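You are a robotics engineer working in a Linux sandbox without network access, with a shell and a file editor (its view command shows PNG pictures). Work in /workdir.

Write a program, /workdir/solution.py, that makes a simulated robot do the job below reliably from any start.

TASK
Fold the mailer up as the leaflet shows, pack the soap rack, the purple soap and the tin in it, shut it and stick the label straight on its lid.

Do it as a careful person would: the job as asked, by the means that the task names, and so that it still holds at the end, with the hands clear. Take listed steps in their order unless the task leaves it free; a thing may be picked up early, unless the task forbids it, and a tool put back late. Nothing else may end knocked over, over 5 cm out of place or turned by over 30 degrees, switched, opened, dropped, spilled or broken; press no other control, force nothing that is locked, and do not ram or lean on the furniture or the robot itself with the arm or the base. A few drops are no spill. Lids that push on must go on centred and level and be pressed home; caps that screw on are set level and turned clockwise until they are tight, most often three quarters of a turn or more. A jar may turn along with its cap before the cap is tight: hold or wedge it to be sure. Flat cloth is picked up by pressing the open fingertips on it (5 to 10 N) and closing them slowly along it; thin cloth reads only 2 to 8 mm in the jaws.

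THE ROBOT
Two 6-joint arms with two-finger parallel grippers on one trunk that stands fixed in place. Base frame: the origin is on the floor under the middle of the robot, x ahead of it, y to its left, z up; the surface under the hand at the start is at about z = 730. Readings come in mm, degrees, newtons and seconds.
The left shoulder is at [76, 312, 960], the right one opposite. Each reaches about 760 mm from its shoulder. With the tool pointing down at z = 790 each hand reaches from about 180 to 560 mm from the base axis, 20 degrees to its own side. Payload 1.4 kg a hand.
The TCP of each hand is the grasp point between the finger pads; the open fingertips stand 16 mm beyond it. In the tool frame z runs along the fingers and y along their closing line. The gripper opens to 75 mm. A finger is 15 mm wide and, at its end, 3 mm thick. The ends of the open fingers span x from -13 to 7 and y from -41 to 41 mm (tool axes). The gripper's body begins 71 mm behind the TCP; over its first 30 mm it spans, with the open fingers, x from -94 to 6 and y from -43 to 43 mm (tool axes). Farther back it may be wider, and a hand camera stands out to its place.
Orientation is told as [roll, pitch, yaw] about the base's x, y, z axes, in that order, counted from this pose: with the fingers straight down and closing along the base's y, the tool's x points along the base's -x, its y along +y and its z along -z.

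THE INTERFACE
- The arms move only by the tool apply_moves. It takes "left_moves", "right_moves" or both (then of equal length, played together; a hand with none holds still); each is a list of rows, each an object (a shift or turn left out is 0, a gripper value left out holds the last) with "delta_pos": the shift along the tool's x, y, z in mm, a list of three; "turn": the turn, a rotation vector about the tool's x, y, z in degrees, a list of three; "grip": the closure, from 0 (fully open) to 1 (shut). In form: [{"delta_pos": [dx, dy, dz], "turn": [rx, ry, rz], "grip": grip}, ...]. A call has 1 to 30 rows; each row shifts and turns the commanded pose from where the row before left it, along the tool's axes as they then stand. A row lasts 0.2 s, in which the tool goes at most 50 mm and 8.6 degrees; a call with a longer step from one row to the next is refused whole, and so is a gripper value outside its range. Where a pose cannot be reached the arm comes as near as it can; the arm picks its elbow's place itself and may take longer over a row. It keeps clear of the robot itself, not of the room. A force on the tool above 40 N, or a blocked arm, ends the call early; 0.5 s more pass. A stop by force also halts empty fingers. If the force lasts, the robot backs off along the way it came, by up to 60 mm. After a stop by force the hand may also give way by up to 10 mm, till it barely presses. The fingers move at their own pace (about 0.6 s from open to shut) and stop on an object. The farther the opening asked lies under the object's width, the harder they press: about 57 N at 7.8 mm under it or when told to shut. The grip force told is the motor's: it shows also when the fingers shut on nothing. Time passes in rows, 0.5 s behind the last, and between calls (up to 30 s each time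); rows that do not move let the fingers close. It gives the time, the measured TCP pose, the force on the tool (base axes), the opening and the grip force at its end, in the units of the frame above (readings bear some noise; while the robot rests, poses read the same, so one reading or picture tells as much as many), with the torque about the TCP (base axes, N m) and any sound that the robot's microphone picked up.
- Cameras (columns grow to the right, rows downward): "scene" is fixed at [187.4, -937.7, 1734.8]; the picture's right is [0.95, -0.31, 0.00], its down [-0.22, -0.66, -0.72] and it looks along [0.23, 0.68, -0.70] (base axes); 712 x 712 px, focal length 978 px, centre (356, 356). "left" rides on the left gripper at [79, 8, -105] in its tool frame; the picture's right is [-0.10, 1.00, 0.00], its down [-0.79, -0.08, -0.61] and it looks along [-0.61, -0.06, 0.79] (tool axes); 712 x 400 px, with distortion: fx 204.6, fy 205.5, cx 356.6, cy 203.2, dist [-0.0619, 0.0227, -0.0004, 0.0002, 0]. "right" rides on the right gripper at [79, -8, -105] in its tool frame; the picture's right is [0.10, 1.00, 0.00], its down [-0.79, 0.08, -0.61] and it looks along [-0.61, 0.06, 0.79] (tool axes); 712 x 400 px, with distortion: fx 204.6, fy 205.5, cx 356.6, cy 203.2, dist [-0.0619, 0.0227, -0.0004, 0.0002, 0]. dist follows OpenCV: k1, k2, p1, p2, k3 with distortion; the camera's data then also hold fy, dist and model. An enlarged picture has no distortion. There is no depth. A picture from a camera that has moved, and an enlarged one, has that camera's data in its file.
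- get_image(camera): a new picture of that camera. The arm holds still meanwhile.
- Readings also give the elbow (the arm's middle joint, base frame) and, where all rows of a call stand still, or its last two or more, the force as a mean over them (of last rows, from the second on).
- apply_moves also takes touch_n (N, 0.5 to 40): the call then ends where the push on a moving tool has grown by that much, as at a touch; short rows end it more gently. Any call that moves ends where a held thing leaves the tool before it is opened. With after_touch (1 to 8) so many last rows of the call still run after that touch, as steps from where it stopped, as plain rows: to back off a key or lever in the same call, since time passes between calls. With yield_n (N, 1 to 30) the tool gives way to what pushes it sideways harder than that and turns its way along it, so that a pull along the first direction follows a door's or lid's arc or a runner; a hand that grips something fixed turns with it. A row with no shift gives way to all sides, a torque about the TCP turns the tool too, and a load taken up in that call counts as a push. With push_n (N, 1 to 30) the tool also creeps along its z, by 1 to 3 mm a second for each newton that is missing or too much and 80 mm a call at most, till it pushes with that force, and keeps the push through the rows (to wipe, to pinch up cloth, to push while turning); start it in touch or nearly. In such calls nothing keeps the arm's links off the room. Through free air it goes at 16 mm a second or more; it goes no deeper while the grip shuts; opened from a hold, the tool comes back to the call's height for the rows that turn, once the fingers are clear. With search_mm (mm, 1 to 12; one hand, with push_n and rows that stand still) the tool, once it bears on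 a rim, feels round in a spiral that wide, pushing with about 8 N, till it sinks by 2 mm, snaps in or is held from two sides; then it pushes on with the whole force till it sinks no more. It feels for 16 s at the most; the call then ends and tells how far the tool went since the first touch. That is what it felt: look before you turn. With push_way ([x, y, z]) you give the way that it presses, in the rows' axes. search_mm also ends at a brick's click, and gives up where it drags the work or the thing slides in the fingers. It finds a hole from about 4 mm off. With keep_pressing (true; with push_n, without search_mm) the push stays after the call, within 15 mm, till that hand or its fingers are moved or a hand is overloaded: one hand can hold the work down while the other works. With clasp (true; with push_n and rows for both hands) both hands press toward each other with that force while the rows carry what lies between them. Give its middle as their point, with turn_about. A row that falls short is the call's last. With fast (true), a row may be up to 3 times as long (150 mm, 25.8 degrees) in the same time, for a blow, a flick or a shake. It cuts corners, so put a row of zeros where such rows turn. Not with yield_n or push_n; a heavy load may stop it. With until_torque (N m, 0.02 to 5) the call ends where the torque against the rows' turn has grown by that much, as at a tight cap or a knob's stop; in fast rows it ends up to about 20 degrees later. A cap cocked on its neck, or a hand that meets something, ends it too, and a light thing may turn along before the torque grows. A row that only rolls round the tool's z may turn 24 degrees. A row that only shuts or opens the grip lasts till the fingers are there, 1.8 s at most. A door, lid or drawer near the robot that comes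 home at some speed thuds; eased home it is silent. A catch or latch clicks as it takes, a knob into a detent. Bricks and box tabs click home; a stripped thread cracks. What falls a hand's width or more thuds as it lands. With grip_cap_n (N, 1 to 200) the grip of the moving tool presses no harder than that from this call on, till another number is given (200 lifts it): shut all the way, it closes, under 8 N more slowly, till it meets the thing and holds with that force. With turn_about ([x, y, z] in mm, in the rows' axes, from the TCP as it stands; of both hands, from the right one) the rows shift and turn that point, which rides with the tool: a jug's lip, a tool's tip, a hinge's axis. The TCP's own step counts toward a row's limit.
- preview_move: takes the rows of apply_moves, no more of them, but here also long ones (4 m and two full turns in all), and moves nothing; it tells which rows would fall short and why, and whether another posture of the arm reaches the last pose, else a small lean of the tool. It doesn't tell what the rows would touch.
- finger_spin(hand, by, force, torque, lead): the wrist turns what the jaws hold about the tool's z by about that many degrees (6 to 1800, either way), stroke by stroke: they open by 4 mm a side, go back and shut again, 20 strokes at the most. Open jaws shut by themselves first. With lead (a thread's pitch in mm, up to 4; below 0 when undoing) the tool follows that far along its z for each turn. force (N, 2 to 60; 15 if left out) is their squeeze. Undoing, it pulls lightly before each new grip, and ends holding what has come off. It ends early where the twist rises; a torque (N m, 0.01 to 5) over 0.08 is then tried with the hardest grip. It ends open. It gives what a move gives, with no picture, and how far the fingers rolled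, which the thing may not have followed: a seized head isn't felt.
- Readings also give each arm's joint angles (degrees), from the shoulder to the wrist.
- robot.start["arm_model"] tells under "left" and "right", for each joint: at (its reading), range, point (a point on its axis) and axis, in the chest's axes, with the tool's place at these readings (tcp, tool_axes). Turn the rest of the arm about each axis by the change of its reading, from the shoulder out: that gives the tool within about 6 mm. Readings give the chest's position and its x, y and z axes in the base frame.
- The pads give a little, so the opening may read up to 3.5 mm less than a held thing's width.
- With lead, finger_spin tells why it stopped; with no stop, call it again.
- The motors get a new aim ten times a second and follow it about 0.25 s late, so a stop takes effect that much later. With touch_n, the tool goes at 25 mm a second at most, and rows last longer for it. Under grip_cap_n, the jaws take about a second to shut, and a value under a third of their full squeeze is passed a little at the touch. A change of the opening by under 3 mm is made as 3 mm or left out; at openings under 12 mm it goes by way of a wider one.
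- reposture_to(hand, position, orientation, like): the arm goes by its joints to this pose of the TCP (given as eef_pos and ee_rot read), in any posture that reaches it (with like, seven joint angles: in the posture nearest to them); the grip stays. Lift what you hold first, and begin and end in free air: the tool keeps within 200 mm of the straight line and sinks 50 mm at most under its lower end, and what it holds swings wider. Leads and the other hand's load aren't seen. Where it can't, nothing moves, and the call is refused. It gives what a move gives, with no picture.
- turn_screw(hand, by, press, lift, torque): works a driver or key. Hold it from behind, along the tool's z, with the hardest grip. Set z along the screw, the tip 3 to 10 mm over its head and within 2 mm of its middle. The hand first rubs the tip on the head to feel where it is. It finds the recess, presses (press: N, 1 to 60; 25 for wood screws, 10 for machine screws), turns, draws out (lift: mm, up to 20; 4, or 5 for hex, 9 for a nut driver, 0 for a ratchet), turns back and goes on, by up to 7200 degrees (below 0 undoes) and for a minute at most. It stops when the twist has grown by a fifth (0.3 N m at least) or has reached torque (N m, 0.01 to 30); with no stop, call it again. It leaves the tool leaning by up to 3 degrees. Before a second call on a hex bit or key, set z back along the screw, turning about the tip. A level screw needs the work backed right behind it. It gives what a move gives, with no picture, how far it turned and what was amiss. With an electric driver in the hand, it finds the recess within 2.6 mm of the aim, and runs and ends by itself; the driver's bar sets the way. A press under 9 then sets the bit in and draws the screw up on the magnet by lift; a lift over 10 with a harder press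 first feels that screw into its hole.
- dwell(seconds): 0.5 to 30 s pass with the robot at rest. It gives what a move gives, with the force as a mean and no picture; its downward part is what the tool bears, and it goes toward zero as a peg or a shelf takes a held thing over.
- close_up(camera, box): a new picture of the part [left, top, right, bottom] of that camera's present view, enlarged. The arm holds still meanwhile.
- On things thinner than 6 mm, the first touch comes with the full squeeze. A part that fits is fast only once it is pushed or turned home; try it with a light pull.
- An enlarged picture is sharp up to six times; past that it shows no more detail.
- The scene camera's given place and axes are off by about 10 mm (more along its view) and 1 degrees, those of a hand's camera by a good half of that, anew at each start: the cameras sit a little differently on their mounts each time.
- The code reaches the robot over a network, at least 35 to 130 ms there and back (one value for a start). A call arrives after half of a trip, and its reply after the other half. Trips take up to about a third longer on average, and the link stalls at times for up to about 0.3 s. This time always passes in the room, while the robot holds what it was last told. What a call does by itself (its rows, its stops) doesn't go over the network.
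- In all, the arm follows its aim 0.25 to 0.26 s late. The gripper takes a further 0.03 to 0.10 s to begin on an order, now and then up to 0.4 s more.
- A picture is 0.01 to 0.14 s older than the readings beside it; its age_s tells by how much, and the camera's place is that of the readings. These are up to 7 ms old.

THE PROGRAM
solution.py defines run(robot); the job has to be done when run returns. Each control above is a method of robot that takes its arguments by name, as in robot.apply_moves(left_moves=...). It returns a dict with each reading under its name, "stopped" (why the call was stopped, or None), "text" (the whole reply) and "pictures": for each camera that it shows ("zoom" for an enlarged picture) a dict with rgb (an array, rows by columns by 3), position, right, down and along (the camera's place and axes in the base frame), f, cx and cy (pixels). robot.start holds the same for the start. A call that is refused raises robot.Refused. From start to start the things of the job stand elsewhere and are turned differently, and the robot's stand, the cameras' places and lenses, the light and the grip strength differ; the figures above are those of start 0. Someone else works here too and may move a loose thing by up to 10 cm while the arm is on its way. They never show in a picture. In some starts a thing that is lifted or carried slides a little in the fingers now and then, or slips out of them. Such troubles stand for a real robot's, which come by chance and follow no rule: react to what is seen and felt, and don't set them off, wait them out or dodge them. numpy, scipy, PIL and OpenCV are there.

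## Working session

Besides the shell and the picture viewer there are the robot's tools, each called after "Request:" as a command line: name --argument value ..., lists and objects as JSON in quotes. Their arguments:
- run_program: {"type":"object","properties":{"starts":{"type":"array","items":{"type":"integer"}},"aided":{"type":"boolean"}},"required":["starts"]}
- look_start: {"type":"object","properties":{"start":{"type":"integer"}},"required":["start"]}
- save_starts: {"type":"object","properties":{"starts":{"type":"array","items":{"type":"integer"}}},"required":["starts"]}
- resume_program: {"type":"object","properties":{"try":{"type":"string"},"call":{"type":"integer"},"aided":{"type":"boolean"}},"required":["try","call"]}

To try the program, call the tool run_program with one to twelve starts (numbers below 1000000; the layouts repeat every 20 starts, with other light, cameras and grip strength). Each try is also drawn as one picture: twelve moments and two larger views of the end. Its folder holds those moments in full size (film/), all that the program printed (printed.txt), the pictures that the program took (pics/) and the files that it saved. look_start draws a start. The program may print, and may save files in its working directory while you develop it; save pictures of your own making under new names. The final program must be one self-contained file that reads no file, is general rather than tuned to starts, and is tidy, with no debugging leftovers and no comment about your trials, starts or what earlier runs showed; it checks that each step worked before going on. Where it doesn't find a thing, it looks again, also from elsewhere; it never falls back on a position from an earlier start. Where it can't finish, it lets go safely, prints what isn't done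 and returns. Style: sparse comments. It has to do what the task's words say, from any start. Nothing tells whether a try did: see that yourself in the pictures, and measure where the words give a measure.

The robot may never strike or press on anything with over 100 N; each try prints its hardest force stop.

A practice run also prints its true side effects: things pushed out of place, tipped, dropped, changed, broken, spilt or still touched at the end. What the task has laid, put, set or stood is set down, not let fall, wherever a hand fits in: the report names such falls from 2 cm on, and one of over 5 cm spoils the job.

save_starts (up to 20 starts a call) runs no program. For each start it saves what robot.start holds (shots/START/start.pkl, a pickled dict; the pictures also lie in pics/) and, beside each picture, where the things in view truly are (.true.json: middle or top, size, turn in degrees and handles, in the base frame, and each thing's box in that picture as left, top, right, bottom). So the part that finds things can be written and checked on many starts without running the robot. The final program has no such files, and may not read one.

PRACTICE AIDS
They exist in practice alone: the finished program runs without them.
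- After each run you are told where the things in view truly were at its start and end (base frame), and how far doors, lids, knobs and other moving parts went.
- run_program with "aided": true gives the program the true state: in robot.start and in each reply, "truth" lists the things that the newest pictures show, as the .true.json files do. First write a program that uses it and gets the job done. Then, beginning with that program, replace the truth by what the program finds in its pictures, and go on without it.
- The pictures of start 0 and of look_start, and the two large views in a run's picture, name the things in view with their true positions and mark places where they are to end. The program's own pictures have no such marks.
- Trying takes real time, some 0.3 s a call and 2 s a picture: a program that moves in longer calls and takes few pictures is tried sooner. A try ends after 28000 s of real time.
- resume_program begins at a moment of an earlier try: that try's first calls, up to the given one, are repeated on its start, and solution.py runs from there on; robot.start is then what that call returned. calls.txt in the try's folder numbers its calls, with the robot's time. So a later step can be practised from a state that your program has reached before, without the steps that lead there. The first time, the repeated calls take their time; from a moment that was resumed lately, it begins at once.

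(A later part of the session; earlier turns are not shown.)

Request:
run_program --starts '[7220,19833,24674,51955,73216,128437,299798,415359,560322,687404,774148,851932]'

```text
start 7220: the program ran to its end; ended at 914 s after 572 calls; force stops 0; side effects: none; picture: runs/098_start7220/film.png
truly, at the start (base frame, mm): mailer middle [410.0, -74.0, 731.0], turned -117.0 degrees; soap rack middle [543.0, 239.0, 750.0], turned -101.0 degrees; mailer inside top [414.0, -75.0, 733.0], turned -117.0 degrees; purple soap middle [374.0, 263.0, 750.0], turned -94.0 degrees; tin middle [459.0, 251.0, 750.0], turned -108.0 degrees; label middle [437.0, -395.0, 806.0], turned -87.0 degrees; mailer right front ear middle [295.0, -128.0, 731.0], turned to -0.0 degrees (shut 90.0, open 0.0); mailer right outer wall middle [357.0, -179.0, 731.0], turned to -0.0 degrees (shut 90.0, open 0.0); mailer right wall top middle [340.0, -213.0, 731.0], turned to -0.0 degrees (shut 90.0, open 0.0); mailer right inner wall middle [324.0, -246.0, 731.0], turned to -0.0 degrees (shut 90.0, open 0.0); mailer front wall middle [339.0, -38.0, 731.0], turned to -0.0 degrees (shut 90.0, open 0.0); order board middle [459.0, 251.0, 736.0], turned -98.0 degrees; mailer right back ear middle [436.0, -198.0, 731.0], turned to 0.0 degrees (shut 90.0, open 0.0); mailer left front ear middle [385.0, 51.0, 731.0], turned to -0.0 degrees (shut 90.0, open 0.0); mailer back wall middle [482.0, -110.0, 731.0], turned to -0.0 degrees (shut 90.0, open 0.0); mailer left inner wall middle [496.0, 99.0, 731.0], turned to -0.0 degrees (shut 90.0, open 0.0)
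truly, at the end (base frame, mm): mailer middle [386.0, 50.0, 731.0], turned -100.0 degrees; mailer inside top [390.0, 49.0, 733.0], turned -100.0 degrees; purple soap middle [389.0, 51.0, 757.0], turned -11.0 degrees; tin middle [387.0, 53.0, 774.0], turned -124.0 degrees; label middle [381.0, 29.0, 800.0], turned -101.0 degrees; label feeder middle [474.0, -393.0, 767.0], turned -87.0 degrees; mailer left wall top middle [400.0, 129.0, 800.0], turned to 92.8 degrees (shut 90.0, open 0.0); order board middle [459.0, 251.0, 736.0], turned -98.0 degrees; mailer left front ear middle [374.0, 133.0, 765.0], turned to 89.4 degrees (shut 90.0, open 0.0); mailer left outer wall middle [400.0, 132.0, 766.0], turned to 89.6 degrees (shut 90.0, open 0.0); mailer left inner wall middle [399.0, 125.0, 767.0], turned to 86.6 degrees (shut 90.0, open 0.0); mailer left lid wing middle [401.0, 119.0, 774.0], turned to 94.5 degrees (shut 90.0, open 0.0); mailer right wall top middle [373.0, -29.0, 800.0], turned to 94.4 degrees (shut 90.0, open 0.0); mailer lid middle [387.0, 50.0, 798.0], turned to 91.5 degrees (shut 90.0, open 0.0); mailer front wall middle [341.0, 58.0, 766.0], turned to 89.3 degrees (shut 90.0, open 0.0); mailer tuck flap middle [344.0, 57.0, 766.0], turned to 88.1 degrees (shut 90.0, open 0.0)
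truly, parts that move: mailer right front ear turns from 90 (shut) to 0 (open) degrees: -0 at the start, -8.6 to 158.3 on the way, 89.4 at the end; mailer right outer wall turns from 90 (shut) to 0 (open) degrees: -0 at the start, -2 to 90.4 on the way, 89.6 at the end; mailer right wall top turns from 90 (shut) to 0 (open) degrees: -0 at the start, -0 to 98.3 on the way, 94.4 at the end; mailer right inner wall turns from 90 (shut) to 0 (open) degrees: -0 at the start, -0 to 104.6 on the way, 85 at the end; mailer front wall turns from 90 (shut) to 0 (open) degrees: -0 at the start, -6.5 to 139.7 on the way, 89.3 at the end; mailer right back ear turns from 90 (shut) to 0 (open) degrees: 0 at the start, -1.3 to 148.1 on the way, 89.4 at the end; mailer left front ear turns from 90 (shut) to 0 (open) degrees: -0 at the start, -1.1 to 154.7 on the way, 89.4 at the end; mailer back wall turns from 90 (shut) to 0 (open) degrees: -0 at the start, -1.8 to 136.8 on the way, 91.1 at the end

start 19833: the program ran to its end; ended at 887 s after 569 calls; force stops 0; side effects: none; picture: runs/098_start19833/film.png
truly, at the start (base frame, mm): mailer middle [464.0, -105.0, 731.0], turned -81.0 degrees; soap rack middle [554.0, 249.0, 750.0], turned -98.0 degrees; mailer inside top [468.0, -105.0, 733.0], turned -81.0 degrees; purple soap middle [385.0, 265.0, 750.0], turned -91.0 degrees; tin middle [470.0, 257.0, 750.0], turned -105.0 degrees; label middle [433.0, -399.0, 806.0], turned -82.0 degrees; label feeder middle [470.0, -394.0, 767.0], turned -82.0 degrees; mailer right front ear middle [402.0, -216.0, 731.0], turned to -0.0 degrees (shut 90.0, open 0.0); mailer right inner wall middle [495.0, -295.0, 731.0], turned to -0.0 degrees (shut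 90.0, open 0.0); order board middle [470.0, 257.0, 736.0], turned -95.0 degrees; mailer right wall top middle [489.0, -259.0, 731.0], turned to -0.0 degrees (shut 90.0, open 0.0); mailer right outer wall middle [483.0, -222.0, 731.0], turned to -0.0 degrees (shut 90.0, open 0.0); mailer front wall middle [385.0, -118.0, 731.0], turned to -0.0 degrees (shut 90.0, open 0.0)
truly, at the end (base frame, mm): mailer middle [367.0, 54.0, 731.0], turned -103.0 degrees; mailer inside top [371.0, 53.0, 733.0], turned -103.0 degrees; purple soap middle [372.0, 56.0, 757.0], turned -15.0 degrees; tin middle [368.0, 57.0, 774.0], turned -125.0 degrees; label middle [362.0, 28.0, 800.0], turned -103.0 degrees; mailer left wall top middle [386.0, 132.0, 800.0], turned to 93.5 degrees (shut 90.0, open 0.0); label feeder middle [470.0, -394.0, 767.0], turned -82.0 degrees; mailer left front ear middle [360.0, 138.0, 765.0], turned to 89.4 degrees (shut 90.0, open 0.0); mailer left outer wall middle [386.0, 136.0, 766.0], turned to 89.6 degrees (shut 90.0, open 0.0); mailer left lid wing middle [386.0, 123.0, 774.0], turned to 90.7 degrees (shut 90.0, open 0.0); mailer left inner wall middle [385.0, 129.0, 766.0], turned to 85.9 degrees (shut 90.0, open 0.0); order board middle [470.0, 257.0, 736.0], turned -95.0 degrees; mailer lid middle [368.0, 54.0, 798.0], turned to 91.5 degrees (shut 90.0, open 0.0); mailer front wall middle [323.0, 65.0, 766.0], turned to 89.3 degrees (shut 90.0, open 0.0); mailer tuck flap middle [326.0, 64.0, 766.0], turned to 88.1 degrees (shut 90.0, open 0.0); mailer right wall top middle [349.0, -24.0, 800.0], turned to 94.3 degrees (shut 90.0, open 0.0)
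truly, parts that move: mailer right front ear turns from 90 (shut) to 0 (open) degrees: -0 at the start, -9.5 to 158.5 on the way, 89.4 at the end; mailer right inner wall turns from 90 (shut) to 0 (open) degrees: -0 at the start, -0 to 110.6 on the way, 85.1 at the end; mailer right wall top turns from 90 (shut) to 0 (open) degrees: -0 at the start, -0 to 98.9 on the way, 94.3 at the end; mailer right outer wall turns from 90 (shut) to 0 (open) degrees: -0 at the start, -1.8 to 90.4 on the way, 89.6 at the end; mailer front wall turns from 90 (shut) to 0 (open) degrees: -0 at the start, -6.5 to 140.2 on the way, 89.3 at the end; mailer left inner wall turns from 90 (shut) to 0 (open) degrees: -0 at the start, -0 to 101.4 on the way, 85.9 at the end; mailer right back ear turns from 90 (shut) to 0 (open) degrees: 0 at the start, -0.7 to 147.1 on the way, 89.4 at the end; mailer left wall top turns from 90 (shut) to 0 (open) degrees: -0 at the start, -0 to 99.3 on the way, 93.5 at the end

start 24674: the program ran to its end; ended at 936 s after 567 calls; force stops 0; side effects: none; picture: runs/098_start24674/film.png
truly, at the start (base frame, mm): mailer middle [430.0, -55.0, 731.0], turned -83.0 degrees; soap rack middle [552.0, 253.0, 750.0], turned -90.0 degrees; mailer inside top [434.0, -54.0, 733.0], turned -83.0 degrees; purple soap middle [382.0, 245.0, 750.0], turned -83.0 degrees; tin middle [467.0, 249.0, 750.0], turned -97.0 degrees; label middle [453.0, -390.0, 806.0], turned -90.0 degrees; mailer left inner wall middle [407.0, 137.0, 731.0], turned to 0.0 degrees (shut 90.0, open 0.0); mailer left wall top middle [411.0, 100.0, 731.0], turned to 0.0 degrees (shut 90.0, open 0.0); mailer left outer wall middle [416.0, 63.0, 731.0], turned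 to -0.0 degrees (shut 90.0, open 0.0); mailer left front ear middle [340.0, 35.0, 731.0], turned to -0.0 degrees (shut 90.0, open 0.0); order board middle [467.0, 249.0, 736.0], turned -87.0 degrees; mailer right front ear middle [365.0, -163.0, 731.0], turned to -0.0 degrees (shut 90.0, open 0.0); mailer front wall middle [351.0, -64.0, 731.0], turned to -0.0 degrees (shut 90.0, open 0.0); mailer left back ear middle [496.0, 54.0, 731.0], turned to 0.0 degrees (shut 90.0, open 0.0); mailer right outer wall middle [445.0, -172.0, 731.0], turned to -0.0 degrees (shut 90.0, open 0.0); mailer right wall top middle [449.0, -209.0, 731.0], turned to -0.0 degrees (shut 90.0, open 0.0)
truly, at the end (base frame, mm): mailer middle [390.0, 48.0, 731.0], turned -100.0 degrees; purple soap middle [392.0, 50.0, 757.0], turned -10.0 degrees; tin middle [392.0, 50.0, 774.0], turned -111.0 degrees; label middle [384.0, 23.0, 800.0], turned -100.0 degrees; label feeder middle [490.0, -390.0, 767.0], turned -90.0 degrees; mailer left wall top middle [403.0, 127.0, 800.0], turned to 90.7 degrees (shut 90.0, open 0.0); mailer left front ear middle [377.0, 132.0, 765.0], turned to 89.4 degrees (shut 90.0, open 0.0); order board middle [467.0, 249.0, 736.0], turned -87.0 degrees; mailer left outer wall middle [404.0, 131.0, 766.0], turned to 89.6 degrees (shut 90.0, open 0.0); mailer left inner wall middle [403.0, 124.0, 767.0], turned to 88.7 degrees (shut 90.0, open 0.0); mailer left lid wing middle [404.0, 118.0, 774.0], turned to 91.5 degrees (shut 90.0, open 0.0); mailer right wall top middle [376.0, -31.0, 800.0], turned to 93.4 degrees (shut 90.0, open 0.0); mailer lid middle [390.0, 48.0, 798.0], turned to 91.5 degrees (shut 90.0, open 0.0); mailer front wall middle [344.0, 56.0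, 766.0], turned to 89.3 degrees (shut 90.0, open 0.0); mailer tuck flap middle [347.0, 56.0, 766.0], turned to 88.1 degrees (shut 90.0, open 0.0); mailer right outer wall middle [375.0, -34.0, 766.0], turned to 89.6 degrees (shut 90.0, open 0.0)
truly, parts that move: mailer left inner wall turns from 90 (shut) to 0 (open) degrees: 0 at the start, 0 to 109.2 on the way, 88.7 at the end; mailer left wall top turns from 90 (shut) to 0 (open) degrees: 0 at the start, 0 to 98.5 on the way, 90.7 at the end; mailer left outer wall turns from 90 (shut) to 0 (open) degrees: -0 at the start, -1.6 to 90.4 on the way, 89.6 at the end; mailer left front ear turns from 90 (shut) to 0 (open) degrees: -0 at the start, -1.2 to 145.6 on the way, 89.4 at the end; mailer right front ear turns from 90 (shut) to 0 (open) degrees: -0 at the start, -8.1 to 154.7 on the way, 89.4 at the end; mailer front wall turns from 90 (shut) to 0 (open) degrees: -0 at the start, -8.3 to 139.6 on the way, 89.3 at the end; mailer left back ear turns from 90 (shut) to 0 (open) degrees: 0 at the start, -4.9 to 143.1 on the way, 89.4 at the end; mailer right outer wall turns from 90 (shut) to 0 (open) degrees: -0 at the start, -1.6 to 90.3 on the way, 89.6 at the end

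start 51955: the program ran to its end; ended at 891 s after 569 calls; force stops 0; side effects: none; picture: runs/098_start51955/film.png
truly, at the start (base frame, mm): mailer middle [451.0, -86.0, 731.0], turned -121.0 degrees; soap rack middle [550.0, 240.0, 750.0], turned -97.0 degrees; mailer inside top [455.0, -88.0, 733.0], turned -121.0 degrees; purple soap middle [380.0, 253.0, 750.0], turned -90.0 degrees; tin middle [465.0, 246.0, 750.0], turned -104.0 degrees; label middle [453.0, -390.0, 806.0], turned -90.0 degrees; mailer right front ear middle [333.0, -131.0, 731.0], turned to -0.0 degrees (shut 90.0, open 0.0); mailer right outer wall middle [390.0, -187.0, 731.0], turned to -0.0 degrees (shut 90.0, open 0.0); mailer right wall top middle [371.0, -220.0, 731.0], turned to -0.0 degrees (shut 90.0, open 0.0); mailer right inner wall middle [351.0, -251.0, 731.0], turned to -0.0 degrees (shut 90.0, open 0.0); mailer front wall middle [383.0, -45.0, 731.0], turned to -0.0 degrees (shut 90.0, open 0.0); mailer right back ear middle [467.0, -212.0, 731.0], turned to 0.0 degrees (shut 90.0, open 0.0); mailer back wall middle [520.0, -128.0, 731.0], turned to -0.0 degrees (shut 90.0, open 0.0); mailer left front ear middle [436.0, 40.0, 731.0], turned to -0.0 degrees (shut 90.0, open 0.0); mailer right lid wing middle [535.0, -250.0, 731.0], turned to 0.0 degrees (shut 90.0, open 0.0); order board middle [465.0, 246.0, 736.0], turned -94.0 degrees
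truly, at the end (base frame, mm): mailer middle [374.0, 38.0, 731.0], turned -105.0 degrees; mailer inside top [378.0, 37.0, 733.0], turned -105.0 degrees; purple soap middle [382.0, 39.0, 757.0], turned -16.0 degrees; tin middle [379.0, 41.0, 774.0], turned -124.0 degrees; label middle [368.0, 15.0, 800.0], turned -106.0 degrees; mailer left wall top middle [395.0, 115.0, 800.0], turned to 94.6 degrees (shut 90.0, open 0.0); order board middle [465.0, 246.0, 736.0], turned -94.0 degrees; mailer left front ear middle [370.0, 122.0, 765.0], turned to 89.4 degrees (shut 90.0, open 0.0); label feeder middle [490.0, -390.0, 767.0], turned -90.0 degrees; mailer left outer wall middle [396.0, 118.0, 766.0], turned to 89.6 degrees (shut 90.0, open 0.0); mailer left inner wall middle [394.0, 111.0, 766.0], turned to 84.8 degrees (shut 90.0, open 0.0); mailer left lid wing middle [395.0, 105.0, 774.0], turned to 94.3 degrees (shut 90.0, open 0.0); mailer lid middle [374.0, 38.0, 798.0], turned to 91.5 degrees (shut 90.0, open 0.0); mailer front wall middle [330.0, 50.0, 766.0], turned to 89.3 degrees (shut 90.0, open 0.0); mailer tuck flap middle [333.0, 49.0, 766.0], turned to 88.1 degrees (shut 90.0, open 0.0); mailer right wall top middle [353.0, -40.0, 800.0], turned to 93.8 degrees (shut 90.0, open 0.0)
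truly, parts that move: mailer right front ear turns from 90 (shut) to 0 (open) degrees: -0 at the start, -11.8 to 160.5 on the way, 89.4 at the end; mailer right outer wall turns from 90 (shut) to 0 (open) degrees: -0 at the start, -1.9 to 90.4 on the way, 89.6 at the end; mailer right wall top turns from 90 (shut) to 0 (open) degrees: -0 at the start, -0 to 98.2 on the way, 93.8 at the end; mailer right inner wall turns from 90 (shut) to 0 (open) degrees: -0 at the start, -0 to 110.6 on the way, 85.6 at the end; mailer front wall turns from 90 (shut) to 0 (open) degrees: -0 at the start, -7.6 to 140.9 on the way, 89.3 at the end; mailer right back ear turns from 90 (shut) to 0 (open) degrees: 0 at the start, -0.6 to 146.1 on the way, 89.4 at the end; mailer back wall turns from 90 (shut) to 0 (open) degrees: -0 at the start, -2 to 134.2 on the way, 91.1 at the end; mailer left front ear turns from 90 (shut) to 0 (open) degrees: -0 at the start, -1.1 to 153.5 on the way, 89.4 at the end

start 73216: the program ran to its end; ended at 968 s after 591 calls; force stops 0; side effects: none; picture: runs/098_start73216/film.png
truly, at the start (base frame, mm): mailer middle [390.0, -91.0, 731.0], turned -113.0 degrees; soap rack middle [544.0, 270.0, 750.0], turned -86.0 degrees; mailer inside top [394.0, -93.0, 733.0], turned -113.0 degrees; purple soap middle [376.0, 249.0, 750.0], turned -79.0 degrees; tin middle [460.0, 259.0, 750.0], turned -93.0 degrees; label middle [451.0, -392.0, 806.0], turned -88.0 degrees; mailer right outer wall middle [344.0, -200.0, 731.0], turned to -0.0 degrees (shut 90.0, open 0.0); mailer right wall top middle [329.0, -235.0, 731.0], turned to -0.0 degrees (shut 90.0, open 0.0); mailer right back ear middle [423.0, -213.0, 731.0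], turned to 0.0 degrees (shut 90.0, open 0.0); mailer right front ear middle [279.0, -152.0, 731.0], turned to -0.0 degrees (shut 90.0, open 0.0); mailer right inner wall middle [315.0, -269.0, 731.0], turned to -0.0 degrees (shut 90.0, open 0.0); mailer back wall middle [464.0, -122.0, 731.0], turned to -0.0 degrees (shut 90.0, open 0.0); mailer front wall middle [317.0, -60.0, 731.0], turned to -0.0 degrees (shut 90.0, open 0.0); order board middle [460.0, 259.0, 736.0], turned -83.0 degrees; mailer right lid wing middle [497.0, -242.0, 731.0], turned to 0.0 degrees (shut 90.0, open 0.0); mailer left inner wall middle [465.0, 86.0, 731.0], turned to -0.0 degrees (shut 90.0, open 0.0)
truly, at the end (base frame, mm): mailer middle [379.0, 47.0, 731.0], turned -100.0 degrees; mailer inside top [383.0, 46.0, 733.0], turned -100.0 degrees; purple soap middle [385.0, 48.0, 757.0], turned -11.0 degrees; tin middle [381.0, 49.0, 774.0], turned -111.0 degrees; label middle [376.0, 25.0, 800.0], turned -98.0 degrees; label feeder middle [487.0, -390.0, 767.0], turned -88.0 degrees; mailer left wall top middle [393.0, 126.0, 800.0], turned to 92.4 degrees (shut 90.0, open 0.0); order board middle [460.0, 259.0, 736.0], turned -83.0 degrees; mailer left front ear middle [367.0, 130.0, 765.0], turned to 89.4 degrees (shut 90.0, open 0.0); mailer left outer wall middle [394.0, 129.0, 766.0], turned to 89.6 degrees (shut 90.0, open 0.0); mailer left lid wing middle [394.0, 116.0, 774.0], turned to 91.6 degrees (shut 90.0, open 0.0); mailer left inner wall middle [392.0, 122.0, 767.0], turned to 87.0 degrees (shut 90.0, open 0.0); mailer lid middle [380.0, 46.0, 799.0], turned to 91.4 degrees (shut 90.0, open 0.0); mailer right wall top middle [366.0, -32.0, 801.0], turned to 87.5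 degrees (shut 90.0, open 0.0); mailer front wall middle [334.0, 54.0, 766.0], turned to 89.3 degrees (shut 90.0, open 0.0); mailer tuck flap middle [337.0, 54.0, 766.0], turned to 88.2 degrees (shut 90.0, open 0.0)
truly, parts that move: mailer right outer wall turns from 90 (shut) to 0 (open) degrees: -0 at the start, -1.8 to 90.4 on the way, 89.6 at the end; mailer right wall top turns from 90 (shut) to 0 (open) degrees: -0 at the start, -0 to 99.7 on the way, 87.5 at the end; mailer right back ear turns from 90 (shut) to 0 (open) degrees: 0 at the start, -1.3 to 149.5 on the way, 89.4 at the end; mailer right front ear turns from 90 (shut) to 0 (open) degrees: -0 at the start, -8.7 to 157.1 on the way, 89.4 at the end; mailer right inner wall turns from 90 (shut) to 0 (open) degrees: -0 at the start, -0 to 109 on the way, 91.9 at the end; mailer back wall turns from 90 (shut) to 0 (open) degrees: -0 at the start, -2.5 to 121.6 on the way, 91.1 at the end; mailer front wall turns from 90 (shut) to 0 (open) degrees: -0 at the start, -8.1 to 139.9 on the way, 89.3 at the end; mailer right lid wing turns from 90 (shut) to 0 (open) degrees: 0 at the start, -1.4 to 155.9 on the way, 91.1 at the end

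start 128437: the program ran to its end; ended at 900 s after 561 calls; force stops 0; side effects: none; picture: runs/098_start128437/film.png
truly, at the start (base frame, mm): mailer middle [456.0, -86.0, 731.0], turned -106.0 degrees; soap rack middle [538.0, 245.0, 750.0], turned -93.0 degrees; mailer inside top [460.0, -87.0, 733.0], turned -106.0 degrees; purple soap middle [368.0, 245.0, 750.0], turned -86.0 degrees; tin middle [453.0, 245.0, 750.0], turned -100.0 degrees; label middle [453.0, -390.0, 806.0], turned -90.0 degrees; mailer right front ear middle [354.0, -161.0, 731.0], turned to -0.0 degrees (shut 90.0, open 0.0); mailer front wall middle [380.0, -64.0, 731.0], turned to -0.0 degrees (shut 90.0, open 0.0); mailer right outer wall middle [424.0, -200.0, 731.0], turned to -0.0 degrees (shut 90.0, open 0.0); mailer right wall top middle [414.0, -236.0, 731.0], turned to -0.0 degrees (shut 90.0, open 0.0); mailer right inner wall middle [404.0, -272.0, 731.0], turned to -0.0 degrees (shut 90.0, open 0.0); mailer left front ear middle [408.0, 31.0, 731.0], turned to -0.0 degrees (shut 90.0, open 0.0); mailer right back ear middle [505.0, -203.0, 731.0], turned to 0.0 degrees (shut 90.0, open 0.0); mailer back wall middle [534.0, -108.0, 731.0], turned to -0.0 degrees (shut 90.0, open 0.0); mailer left outer wall middle [488.0, 28.0, 731.0], turned to -0.0 degrees (shut 90.0, open 0.0); order board middle [453.0, 245.0, 736.0], turned -90.0 degrees
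truly, at the end (base frame, mm): mailer middle [395.0, 38.0, 731.0], turned -104.0 degrees; mailer inside top [399.0, 37.0, 733.0], turned -104.0 degrees; purple soap middle [403.0, 41.0, 757.0], turned -18.0 degrees; tin middle [400.0, 41.0, 774.0], turned -116.0 degrees; label middle [387.0, 16.0, 800.0], turned -104.0 degrees; order board middle [453.0, 245.0, 736.0], turned -90.0 degrees; mailer left wall top middle [414.0, 116.0, 801.0], turned to 89.8 degrees (shut 90.0, open 0.0); label feeder middle [490.0, -390.0, 767.0], turned -90.0 degrees; mailer left front ear middle [388.0, 122.0, 765.0], turned to 89.4 degrees (shut 90.0, open 0.0); mailer left outer wall middle [414.0, 119.0, 766.0], turned to 89.6 degrees (shut 90.0, open 0.0); mailer left inner wall middle [413.0, 112.0, 767.0], turned to 89.6 degrees (shut 90.0, open 0.0); mailer left lid wing middle [414.0, 107.0, 774.0], turned to 92.0 degrees (shut 90.0, open 0.0); mailer lid middle [395.0, 38.0, 799.0], turned to 91.4 degrees (shut 90.0, open 0.0); mailer front wall middle [350.0, 49.0, 766.0], turned to 89.3 degrees (shut 90.0, open 0.0); mailer tuck flap middle [353.0, 48.0, 766.0], turned to 88.2 degrees (shut 90.0, open 0.0); mailer right wall top middle [376.0, -40.0, 800.0], turned to 93.6 degrees (shut 90.0, open 0.0)
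truly, parts that move: mailer right front ear turns from 90 (shut) to 0 (open) degrees: -0 at the start, -7.9 to 156.1 on the way, 89.4 at the end; mailer front wall turns from 90 (shut) to 0 (open) degrees: -0 at the start, -5.2 to 139.7 on the way, 89.3 at the end; mailer right outer wall turns from 90 (shut) to 0 (open) degrees: -0 at the start, -1.8 to 90.4 on the way, 89.6 at the end; mailer right wall top turns from 90 (shut) to 0 (open) degrees: -0 at the start, -0 to 98.2 on the way, 93.6 at the end; mailer right inner wall turns from 90 (shut) to 0 (open) degrees: -0 at the start, -0 to 110.4 on the way, 85.8 at the end; mailer left front ear turns from 90 (shut) to 0 (open) degrees: -0 at the start, -1.2 to 140.8 on the way, 89.4 at the end; mailer right back ear turns from 90 (shut) to 0 (open) degrees: 0 at the start, -1.3 to 151.8 on the way, 89.4 at the end; mailer back wall turns from 90 (shut) to 0 (open) degrees: -0 at the start, -1.7 to 137.7 on the way, 91.1 at the end

start 299798: the program ran to its end; ended at 904 s after 580 calls; force stops 0; side effects: none; picture: runs/098_start299798/film.png
truly, at the start (base frame, mm): mailer middle [411.0, -66.0, 731.0], turned -124.0 degrees; soap rack middle [540.0, 249.0, 750.0], turned -92.0 degrees; mailer inside top [415.0, -68.0, 733.0], turned -124.0 degrees; purple soap middle [370.0, 247.0, 750.0], turned -85.0 degrees; tin middle [455.0, 248.0, 750.0], turned -99.0 degrees; label middle [465.0, -386.0, 806.0], turned -102.0 degrees; mailer right front ear middle [290.0, -104.0, 731.0], turned to -0.0 degrees (shut 90.0, open 0.0); mailer right outer wall middle [345.0, -163.0, 731.0], turned to -0.0 degrees (shut 90.0, open 0.0); mailer front wall middle [345.0, -21.0, 731.0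], turned to -0.0 degrees (shut 90.0, open 0.0); mailer right wall top middle [324.0, -195.0, 731.0], turned to -0.0 degrees (shut 90.0, open 0.0); mailer right inner wall middle [303.0, -225.0, 731.0], turned to -0.0 degrees (shut 90.0, open 0.0); mailer right back ear middle [420.0, -192.0, 731.0], turned to 0.0 degrees (shut 90.0, open 0.0); mailer back wall middle [478.0, -111.0, 731.0], turned to -0.0 degrees (shut 90.0, open 0.0); mailer left front ear middle [403.0, 61.0, 731.0], turned to -0.0 degrees (shut 90.0, open 0.0); mailer left outer wall middle [478.0, 32.0, 731.0], turned to -0.0 degrees (shut 90.0, open 0.0); mailer right lid wing middle [487.0, -234.0, 731.0], turned to 0.0 degrees (shut 90.0, open 0.0)
truly, at the end (base frame, mm): mailer middle [379.0, 33.0, 731.0], turned -104.0 degrees; mailer inside top [383.0, 32.0, 733.0], turned -104.0 degrees; purple soap middle [383.0, 37.0, 757.0], turned -19.0 degrees; tin middle [382.0, 37.0, 774.0], turned -119.0 degrees; label middle [372.0, 13.0, 800.0], turned -103.0 degrees; mailer left wall top middle [399.0, 110.0, 800.0], turned to 90.7 degrees (shut 90.0, open 0.0); order board middle [455.0, 248.0, 736.0], turned -89.0 degrees; mailer left front ear middle [374.0, 117.0, 765.0], turned to 89.4 degrees (shut 90.0, open 0.0); label feeder middle [502.0, -393.0, 767.0], turned -102.0 degrees; mailer left outer wall middle [400.0, 114.0, 766.0], turned to 89.6 degrees (shut 90.0, open 0.0); mailer left inner wall middle [398.0, 107.0, 767.0], turned to 88.7 degrees (shut 90.0, open 0.0); mailer left lid wing middle [399.0, 100.0, 774.0], turned to 93.1 degrees (shut 90.0, open 0.0); mailer lid middle [379.0, 33.0, 798.0], turned to 91.5 degrees (shut 90.0, open 0.0); mailer front wall middle [335.0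, 44.0, 766.0], turned to 89.3 degrees (shut 90.0, open 0.0); mailer right wall top middle [359.0, -45.0, 800.0], turned to 94.3 degrees (shut 90.0, open 0.0); mailer tuck flap middle [338.0, 43.0, 766.0], turned to 88.1 degrees (shut 90.0, open 0.0)
truly, parts that move: mailer right front ear turns from 90 (shut) to 0 (open) degrees: -0 at the start, -9.8 to 164.9 on the way, 89.4 at the end; mailer right outer wall turns from 90 (shut) to 0 (open) degrees: -0 at the start, -1.9 to 90.4 on the way, 89.6 at the end; mailer front wall turns from 90 (shut) to 0 (open) degrees: -0 at the start, -7 to 140.2 on the way, 89.3 at the end; mailer right wall top turns from 90 (shut) to 0 (open) degrees: -0 at the start, -0 to 98.2 on the way, 94.3 at the end; mailer right inner wall turns from 90 (shut) to 0 (open) degrees: -0 at the start, -0 to 107.8 on the way, 85.1 at the end; mailer right back ear turns from 90 (shut) to 0 (open) degrees: 0 at the start, -1.5 to 145.9 on the way, 89.4 at the end; mailer back wall turns from 90 (shut) to 0 (open) degrees: -0 at the start, -1.5 to 112.6 on the way, 91.1 at the end; mailer left front ear turns from 90 (shut) to 0 (open) degrees: -0 at the start, -1.2 to 150.9 on the way, 89.4 at the end

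start 415359: the program ran to its end; ended at 934 s after 569 calls; force stops 0; side effects: none; picture: runs/098_start415359/film.png
truly, at the start (base frame, mm): mailer middle [466.0, -96.0, 731.0], turned -93.0 degrees; soap rack middle [545.0, 260.0, 750.0], turned -93.0 degrees; mailer inside top [470.0, -96.0, 733.0], turned -93.0 degrees; purple soap middle [375.0, 260.0, 750.0], turned -86.0 degrees; tin middle [460.0, 260.0, 750.0], turned -100.0 degrees; label middle [463.0, -400.0, 806.0], turned -77.0 degrees; mailer right front ear middle [384.0, -192.0, 731.0], turned to -0.0 degrees (shut 90.0, open 0.0); mailer front wall middle [387.0, -92.0, 731.0], turned to -0.0 degrees (shut 90.0, open 0.0); mailer right outer wall middle [461.0, -214.0, 731.0], turned to -0.0 degrees (shut 90.0, open 0.0); mailer left front ear middle [392.0, 7.0, 731.0], turned to -0.0 degrees (shut 90.0, open 0.0); mailer right wall top middle [459.0, -252.0, 731.0], turned to -0.0 degrees (shut 90.0, open 0.0); mailer right inner wall middle [458.0, -288.0, 731.0], turned to -0.0 degrees (shut 90.0, open 0.0); mailer left outer wall middle [472.0, 22.0, 731.0], turned to -0.0 degrees (shut 90.0, open 0.0); mailer right back ear middle [540.0, -199.0, 731.0], turned to 0.0 degrees (shut 90.0, open 0.0); mailer back wall middle [546.0, -99.0, 731.0], turned to -0.0 degrees (shut 90.0, open 0.0); order board middle [460.0, 260.0, 736.0], turned -90.0 degrees
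truly, at the end (base frame, mm): mailer middle [376.0, 46.0, 731.0], turned -101.0 degrees; mailer inside top [380.0, 45.0, 733.0], turned -101.0 degrees; purple soap middle [379.0, 46.0, 757.0], turned -11.0 degrees; tin middle [377.0, 48.0, 774.0], turned -116.0 degrees; label middle [373.0, 19.0, 800.0], turned -101.0 degrees; mailer left wall top middle [391.0, 125.0, 800.0], turned to 91.3 degrees (shut 90.0, open 0.0); mailer left front ear middle [366.0, 130.0, 765.0], turned to 89.4 degrees (shut 90.0, open 0.0); label feeder middle [499.0, -392.0, 767.0], turned -77.0 degrees; order board middle [460.0, 260.0, 736.0], turned -90.0 degrees; mailer left outer wall middle [392.0, 128.0, 766.0], turned to 89.6 degrees (shut 90.0, open 0.0); mailer left lid wing middle [392.0, 116.0, 774.0], turned to 91.4 degrees (shut 90.0, open 0.0); mailer left inner wall middle [391.0, 121.0, 767.0], turned to 88.1 degrees (shut 90.0, open 0.0); mailer lid middle [376.0, 46.0, 798.0], turned to 91.5 degrees (shut 90.0, open 0.0); mailer front wall middle [331.0, 55.0, 766.0], turned to 89.3 degrees (shut 90.0, open 0.0); mailer right wall top middle [361.0, -33.0, 800.0], turned to 91.3 degrees (shut 90.0, open 0.0); mailer tuck flap middle [334.0, 54.0, 766.0], turned to 88.1 degrees (shut 90.0, open 0.0)
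truly, parts that move: mailer right front ear turns from 90 (shut) to 0 (open) degrees: -0 at the start, -9 to 156.6 on the way, 89.4 at the end; mailer front wall turns from 90 (shut) to 0 (open) degrees: -0 at the start, -6.8 to 139.9 on the way, 89.3 at the end; mailer right outer wall turns from 90 (shut) to 0 (open) degrees: -0 at the start, -1.8 to 90.3 on the way, 89.6 at the end; mailer left front ear turns from 90 (shut) to 0 (open) degrees: -0 at the start, -1.2 to 145.9 on the way, 89.4 at the end; mailer right wall top turns from 90 (shut) to 0 (open) degrees: -0 at the start, -0 to 98.2 on the way, 91.3 at the end; mailer right inner wall turns from 90 (shut) to 0 (open) degrees: -0 at the start, -0 to 109.7 on the way, 88.1 at the end; mailer left outer wall turns from 90 (shut) to 0 (open) degrees: -0 at the start, -1.8 to 90.4 on the way, 89.6 at the end; mailer right back ear turns from 90 (shut) to 0 (open) degrees: 0 at the start, -1.3 to 145.6 on the way, 89.4 at the end

start 560322: the program ran to its end; ended at 901 s after 576 calls; force stops 0; side effects: none; picture: runs/098_start560322/film.png
truly, at the start (base frame, mm): mailer middle [404.0, -31.0, 731.0], turned -61.0 degrees; soap rack middle [529.0, 230.0, 750.0], turned -105.0 degrees; mailer inside top [408.0, -29.0, 733.0], turned -61.0 degrees; purple soap middle [363.0, 267.0, 750.0], turned -98.0 degrees; tin middle [446.0, 249.0, 750.0], turned -112.0 degrees; label middle [453.0, -390.0, 806.0], turned -90.0 degrees; label feeder middle [490.0, -390.0, 767.0], turned -90.0 degrees; order board middle [446.0, 249.0, 736.0], turned -102.0 degrees; mailer right front ear middle [385.0, -157.0, 731.0], turned to -0.0 degrees (shut 90.0, open 0.0); mailer right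 inner wall middle [498.0, -199.0, 731.0], turned to -0.0 degrees (shut 90.0, open 0.0); mailer right wall top middle [480.0, -167.0, 731.0], turned to -0.0 degrees (shut 90.0, open 0.0); mailer left inner wall middle [310.0, 137.0, 731.0], turned to 0.0 degrees (shut 90.0, open 0.0); mailer right outer wall middle [462.0, -134.0, 731.0], turned to -0.0 degrees (shut 90.0, open 0.0); mailer front wall middle [335.0, -70.0, 731.0], turned to -0.0 degrees (shut 90.0, open 0.0)
truly, at the end (base frame, mm): mailer middle [389.0, 48.0, 731.0], turned -102.0 degrees; mailer inside top [393.0, 47.0, 733.0], turned -102.0 degrees; purple soap middle [393.0, 50.0, 757.0], turned -14.0 degrees; tin middle [392.0, 50.0, 774.0], turned -129.0 degrees; label middle [382.0, 26.0, 800.0], turned -102.0 degrees; mailer left wall top middle [406.0, 126.0, 800.0], turned to 92.8 degrees (shut 90.0, open 0.0); order board middle [446.0, 249.0, 736.0], turned -102.0 degrees; label feeder middle [490.0, -390.0, 767.0], turned -90.0 degrees; mailer left front ear middle [380.0, 131.0, 765.0], turned to 89.4 degrees (shut 90.0, open 0.0); mailer left outer wall middle [406.0, 129.0, 766.0], turned to 89.6 degrees (shut 90.0, open 0.0); mailer left lid wing middle [407.0, 118.0, 774.0], turned to 89.1 degrees (shut 90.0, open 0.0); mailer left inner wall middle [405.0, 122.0, 767.0], turned to 86.6 degrees (shut 90.0, open 0.0); mailer lid middle [389.0, 47.0, 799.0], turned to 91.5 degrees (shut 90.0, open 0.0); mailer front wall middle [344.0, 57.0, 766.0], turned to 89.3 degrees (shut 90.0, open 0.0); mailer tuck flap middle [347.0, 56.0, 766.0], turned to 88.2 degrees (shut 90.0, open 0.0); mailer right wall top middle [373.0, -31.0, 800.0], turned to 94.3 degrees (shut 90.0, open 0.0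)
truly, parts that move: mailer right front ear turns from 90 (shut) to 0 (open) degrees: -0 at the start, -7.4 to 155.9 on the way, 89.4 at the end; mailer right inner wall turns from 90 (shut) to 0 (open) degrees: -0 at the start, -0 to 106.8 on the way, 85.1 at the end; mailer right wall top turns from 90 (shut) to 0 (open) degrees: -0 at the start, -0 to 99.6 on the way, 94.3 at the end; mailer left inner wall turns from 90 (shut) to 0 (open) degrees: 0 at the start, 0 to 103.4 on the way, 86.6 at the end; mailer right outer wall turns from 90 (shut) to 0 (open) degrees: -0 at the start, -1.8 to 90.4 on the way, 89.6 at the end; mailer front wall turns from 90 (shut) to 0 (open) degrees: -0 at the start, -4.9 to 139.4 on the way, 89.3 at the end; mailer left wall top turns from 90 (shut) to 0 (open) degrees: 0 at the start, 0 to 100.2 on the way, 92.8 at the end; mailer left outer wall turns from 90 (shut) to 0 (open) degrees: -0 at the start, -1.6 to 90.4 on the way, 89.6 at the end

start 687404: the program ran to its end; ended at 922 s after 583 calls; force stops 0; side effects: none; picture: runs/098_start687404/film.png
truly, at the start (base frame, mm): mailer middle [380.0, -53.0, 731.0], turned -72.0 degrees; soap rack middle [545.0, 260.0, 750.0], turned -93.0 degrees; mailer inside top [384.0, -52.0, 733.0], turned -72.0 degrees; purple soap middle [375.0, 260.0, 750.0], turned -86.0 degrees; tin middle [460.0, 260.0, 750.0], turned -100.0 degrees; label middle [431.0, -389.0, 806.0], turned -97.0 degrees; mailer front wall middle [304.0, -77.0, 731.0], turned to -0.0 degrees (shut 90.0, open 0.0); mailer right front ear middle [336.0, -172.0, 731.0], turned to -0.0 degrees (shut 90.0, open 0.0); mailer left front ear middle [275.0, 18.0, 731.0], turned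 to -0.0 degrees (shut 90.0, open 0.0); mailer right outer wall middle [417.0, -165.0, 731.0], turned to -0.0 degrees (shut 90.0, open 0.0); mailer left outer wall middle [344.0, 59.0, 731.0], turned to -0.0 degrees (shut 90.0, open 0.0); mailer right wall top middle [428.0, -201.0, 731.0], turned to -0.0 degrees (shut 90.0, open 0.0); mailer left wall top middle [332.0, 95.0, 731.0], turned to 0.0 degrees (shut 90.0, open 0.0); mailer back wall middle [456.0, -28.0, 731.0], turned to -0.0 degrees (shut 90.0, open 0.0); mailer right inner wall middle [440.0, -236.0, 731.0], turned to -0.0 degrees (shut 90.0, open 0.0); mailer right back ear middle [485.0, -124.0, 731.0], turned to 0.0 degrees (shut 90.0, open 0.0)
truly, at the end (base frame, mm): mailer middle [394.0, 48.0, 731.0], turned -102.0 degrees; mailer inside top [398.0, 47.0, 733.0], turned -102.0 degrees; purple soap middle [397.0, 51.0, 757.0], turned -13.0 degrees; tin middle [393.0, 51.0, 774.0], turned -114.0 degrees; label middle [389.0, 25.0, 800.0], turned -102.0 degrees; label feeder middle [467.0, -394.0, 767.0], turned -97.0 degrees; mailer left wall top middle [410.0, 126.0, 800.0], turned to 91.9 degrees (shut 90.0, open 0.0); order board middle [460.0, 260.0, 736.0], turned -90.0 degrees; mailer left front ear middle [385.0, 131.0, 765.0], turned to 89.4 degrees (shut 90.0, open 0.0); mailer left outer wall middle [411.0, 130.0, 766.0], turned to 89.6 degrees (shut 90.0, open 0.0); mailer left lid wing middle [411.0, 117.0, 774.0], turned to 92.2 degrees (shut 90.0, open 0.0); mailer left inner wall middle [409.0, 123.0, 767.0], turned to 87.5 degrees (shut 90.0, open 0.0); mailer lid middle [394.0, 48.0, 799.0], turned to 91.5 degrees (shut 90.0, open 0.0); mailer front wall middle [349.0, 57.0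, 766.0], turned to 89.3 degrees (shut 90.0, open 0.0); mailer tuck flap middle [352.0, 56.0, 766.0], turned to 88.2 degrees (shut 90.0, open 0.0); mailer right wall top middle [378.0, -31.0, 800.0], turned to 90.8 degrees (shut 90.0, open 0.0)
truly, parts that move: mailer front wall turns from 90 (shut) to 0 (open) degrees: -0 at the start, -9.8 to 139.3 on the way, 89.3 at the end; mailer right front ear turns from 90 (shut) to 0 (open) degrees: -0 at the start, -6.9 to 146.8 on the way, 89.4 at the end; mailer left front ear turns from 90 (shut) to 0 (open) degrees: -0 at the start, -1.2 to 145.6 on the way, 89.4 at the end; mailer right outer wall turns from 90 (shut) to 0 (open) degrees: -0 at the start, -1.6 to 90.4 on the way, 89.6 at the end; mailer left outer wall turns from 90 (shut) to 0 (open) degrees: -0 at the start, -2 to 90.4 on the way, 89.6 at the end; mailer right wall top turns from 90 (shut) to 0 (open) degrees: -0 at the start, -0 to 98.3 on the way, 90.8 at the end; mailer left wall top turns from 90 (shut) to 0 (open) degrees: 0 at the start, 0 to 100.1 on the way, 91.9 at the end; mailer back wall turns from 90 (shut) to 0 (open) degrees: -0 at the start, -3.1 to 127.1 on the way, 91.1 at the end

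start 774148: the program ran to its end; ended at 941 s after 564 calls; force stops 0; side effects: none; picture: runs/098_start774148/film.png
truly, at the start (base frame, mm): mailer middle [418.0, -85.0, 731.0], turned -84.0 degrees; soap rack middle [563.0, 266.0, 750.0], turned -88.0 degrees; mailer inside top [422.0, -85.0, 733.0], turned -84.0 degrees; purple soap middle [394.0, 252.0, 750.0], turned -81.0 degrees; tin middle [479.0, 259.0, 750.0], turned -95.0 degrees; label middle [437.0, -385.0, 806.0], turned -100.0 degrees; mailer front wall middle [339.0, -94.0, 731.0], turned to -0.0 degrees (shut 90.0, open 0.0); mailer left front ear middle [329.0, 5.0, 731.0], turned to -0.0 degrees (shut 90.0, open 0.0); mailer right front ear middle [351.0, -193.0, 731.0], turned to -0.0 degrees (shut 90.0, open 0.0); mailer left outer wall middle [405.0, 32.0, 731.0], turned to -0.0 degrees (shut 90.0, open 0.0); mailer right outer wall middle [431.0, -203.0, 731.0], turned to -0.0 degrees (shut 90.0, open 0.0); mailer left wall top middle [401.0, 70.0, 731.0], turned to -0.0 degrees (shut 90.0, open 0.0); mailer right wall top middle [435.0, -240.0, 731.0], turned to -0.0 degrees (shut 90.0, open 0.0); mailer left inner wall middle [397.0, 106.0, 731.0], turned to -0.0 degrees (shut 90.0, open 0.0); mailer back wall middle [497.0, -77.0, 731.0], turned to -0.0 degrees (shut 90.0, open 0.0); mailer left back ear middle [485.0, 22.0, 731.0], turned to 0.0 degrees (shut 90.0, open 0.0)
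truly, at the end (base frame, mm): mailer middle [377.0, 39.0, 731.0], turned -105.0 degrees; mailer inside top [381.0, 38.0, 733.0], turned -105.0 degrees; purple soap middle [382.0, 41.0, 757.0], turned -19.0 degrees; tin middle [380.0, 41.0, 774.0], turned -116.0 degrees; label middle [372.0, 17.0, 800.0], turned -105.0 degrees; label feeder middle [473.0, -392.0, 767.0], turned -100.0 degrees; mailer left wall top middle [398.0, 116.0, 800.0], turned to 94.3 degrees (shut 90.0, open 0.0); mailer left front ear middle [373.0, 123.0, 765.0], turned to 89.4 degrees (shut 90.0, open 0.0); order board middle [479.0, 259.0, 736.0], turned -85.0 degrees; mailer left outer wall middle [399.0, 119.0, 766.0], turned to 89.6 degrees (shut 90.0, open 0.0); mailer left lid wing middle [399.0, 108.0, 774.0], turned to 89.2 degrees (shut 90.0, open 0.0); mailer left inner wall middle [397.0, 113.0, 766.0], turned to 85.1 degrees (shut 90.0, open 0.0); mailer lid middle [378.0, 39.0, 799.0], turned to 91.4 degrees (shut 90.0, open 0.0); mailer front wall middle [333.0, 51.0, 766.0], turned to 89.3 degrees (shut 90.0, open 0.0); mailer right wall top middle [357.0, -39.0, 800.0], turned to 94.6 degrees (shut 90.0, open 0.0); mailer tuck flap middle [336.0, 50.0, 766.0], turned to 88.2 degrees (shut 90.0, open 0.0)
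truly, parts that move: mailer front wall turns from 90 (shut) to 0 (open) degrees: -0 at the start, -8.4 to 140.2 on the way, 89.3 at the end; mailer left front ear turns from 90 (shut) to 0 (open) degrees: -0 at the start, -1.2 to 152.5 on the way, 89.4 at the end; mailer right front ear turns from 90 (shut) to 0 (open) degrees: -0 at the start, -9.5 to 154.6 on the way, 89.4 at the end; mailer left outer wall turns from 90 (shut) to 0 (open) degrees: -0 at the start, -1.5 to 90.4 on the way, 89.6 at the end; mailer right outer wall turns from 90 (shut) to 0 (open) degrees: -0 at the start, -1.7 to 90.3 on the way, 89.6 at the end; mailer left wall top turns from 90 (shut) to 0 (open) degrees: -0 at the start, -0 to 100.2 on the way, 94.3 at the end; mailer right wall top turns from 90 (shut) to 0 (open) degrees: -0 at the start, -0 to 98.1 on the way, 94.6 at the end; mailer left inner wall turns from 90 (shut) to 0 (open) degrees: -0 at the start, -0 to 107.3 on the way, 85.1 at the end

start 851932: the program ran to its end; ended at 926 s after 591 calls; force stops 0; side effects: none; picture: runs/098_start851932/film.png
truly, at the start (base frame, mm): mailer middle [468.0, -43.0, 731.0], turned -87.0 degrees; soap rack middle [541.0, 250.0, 750.0], turned -94.0 degrees; mailer inside top [472.0, -43.0, 733.0], turned -87.0 degrees; purple soap middle [371.0, 252.0, 750.0], turned -87.0 degrees; tin middle [456.0, 251.0, 750.0], turned -101.0 degrees; label middle [453.0, -390.0, 806.0], turned -90.0 degrees; label feeder middle [490.0, -390.0, 767.0], turned -90.0 degrees; mailer right inner wall middle [479.0, -235.0, 731.0], turned to -0.0 degrees (shut 90.0, open 0.0); mailer right wall top middle [477.0, -198.0, 731.0], turned to -0.0 degrees (shut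 90.0, open 0.0); order board middle [456.0, 251.0, 736.0], turned -91.0 degrees; mailer right front ear middle [395.0, -147.0, 731.0], turned to -0.0 degrees (shut 90.0, open 0.0); mailer right outer wall middle [475.0, -161.0, 731.0], turned to -0.0 degrees (shut 90.0, open 0.0)
truly, at the end (base frame, mm): mailer middle [379.0, 48.0, 731.0], turned -103.0 degrees; mailer inside top [383.0, 47.0, 733.0], turned -103.0 degrees; purple soap middle [386.0, 48.0, 757.0], turned -15.0 degrees; tin middle [384.0, 46.0, 774.0], turned -119.0 degrees; label middle [373.0, 25.0, 800.0], turned -103.0 degrees; mailer left wall top middle [398.0, 126.0, 801.0], turned to 87.8 degrees (shut 90.0, open 0.0); label feeder middle [490.0, -390.0, 767.0], turned -90.0 degrees; order board middle [457.0, 251.0, 736.0], turned -91.0 degrees; mailer left front ear middle [372.0, 132.0, 765.0], turned to 89.4 degrees (shut 90.0, open 0.0); mailer left outer wall middle [399.0, 129.0, 766.0], turned to 89.6 degrees (shut 90.0, open 0.0); mailer left lid wing middle [399.0, 118.0, 774.0], turned to 89.4 degrees (shut 90.0, open 0.0); mailer left inner wall middle [397.0, 122.0, 767.0], turned to 91.5 degrees (shut 90.0, open 0.0); mailer right wall top middle [361.0, -30.0, 800.0], turned to 94.4 degrees (shut 90.0, open 0.0); mailer lid middle [380.0, 48.0, 798.0], turned to 91.5 degrees (shut 90.0, open 0.0); mailer front wall middle [335.0, 58.0, 766.0], turned to 89.3 degrees (shut 90.0, open 0.0); mailer tuck flap middle [338.0, 58.0, 766.0], turned to 88.1 degrees (shut 90.0, open 0.0)
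truly, parts that move: mailer right inner wall turns from 90 (shut) to 0 (open) degrees: -0 at the start, -0 to 101 on the way, 85 at the end; mailer right wall top turns from 90 (shut) to 0 (open) degrees: -0 at the start, -0 to 98.2 on the way, 94.4 at the end; mailer right front ear turns from 90 (shut) to 0 (open) degrees: -0 at the start, -11.8 to 160.6 on the way, 89.4 at the end; mailer right outer wall turns from 90 (shut) to 0 (open) degrees: -0 at the start, -2.1 to 90.4 on the way, 89.6 at the end; mailer left inner wall turns from 90 (shut) to 0 (open) degrees: 0 at the start, 0 to 107.6 on the way, 91.5 at the end; mailer left wall top turns from 90 (shut) to 0 (open) degrees: 0 at the start, 0 to 100.1 on the way, 87.8 at the end; mailer left front ear turns from 90 (shut) to 0 (open) degrees: -0 at the start, -1.3 to 145.7 on the way, 89.4 at the end; mailer front wall turns from 90 (shut) to 0 (open) degrees: -0 at the start, -5 to 141.1 on the way, 89.3 at the end
```

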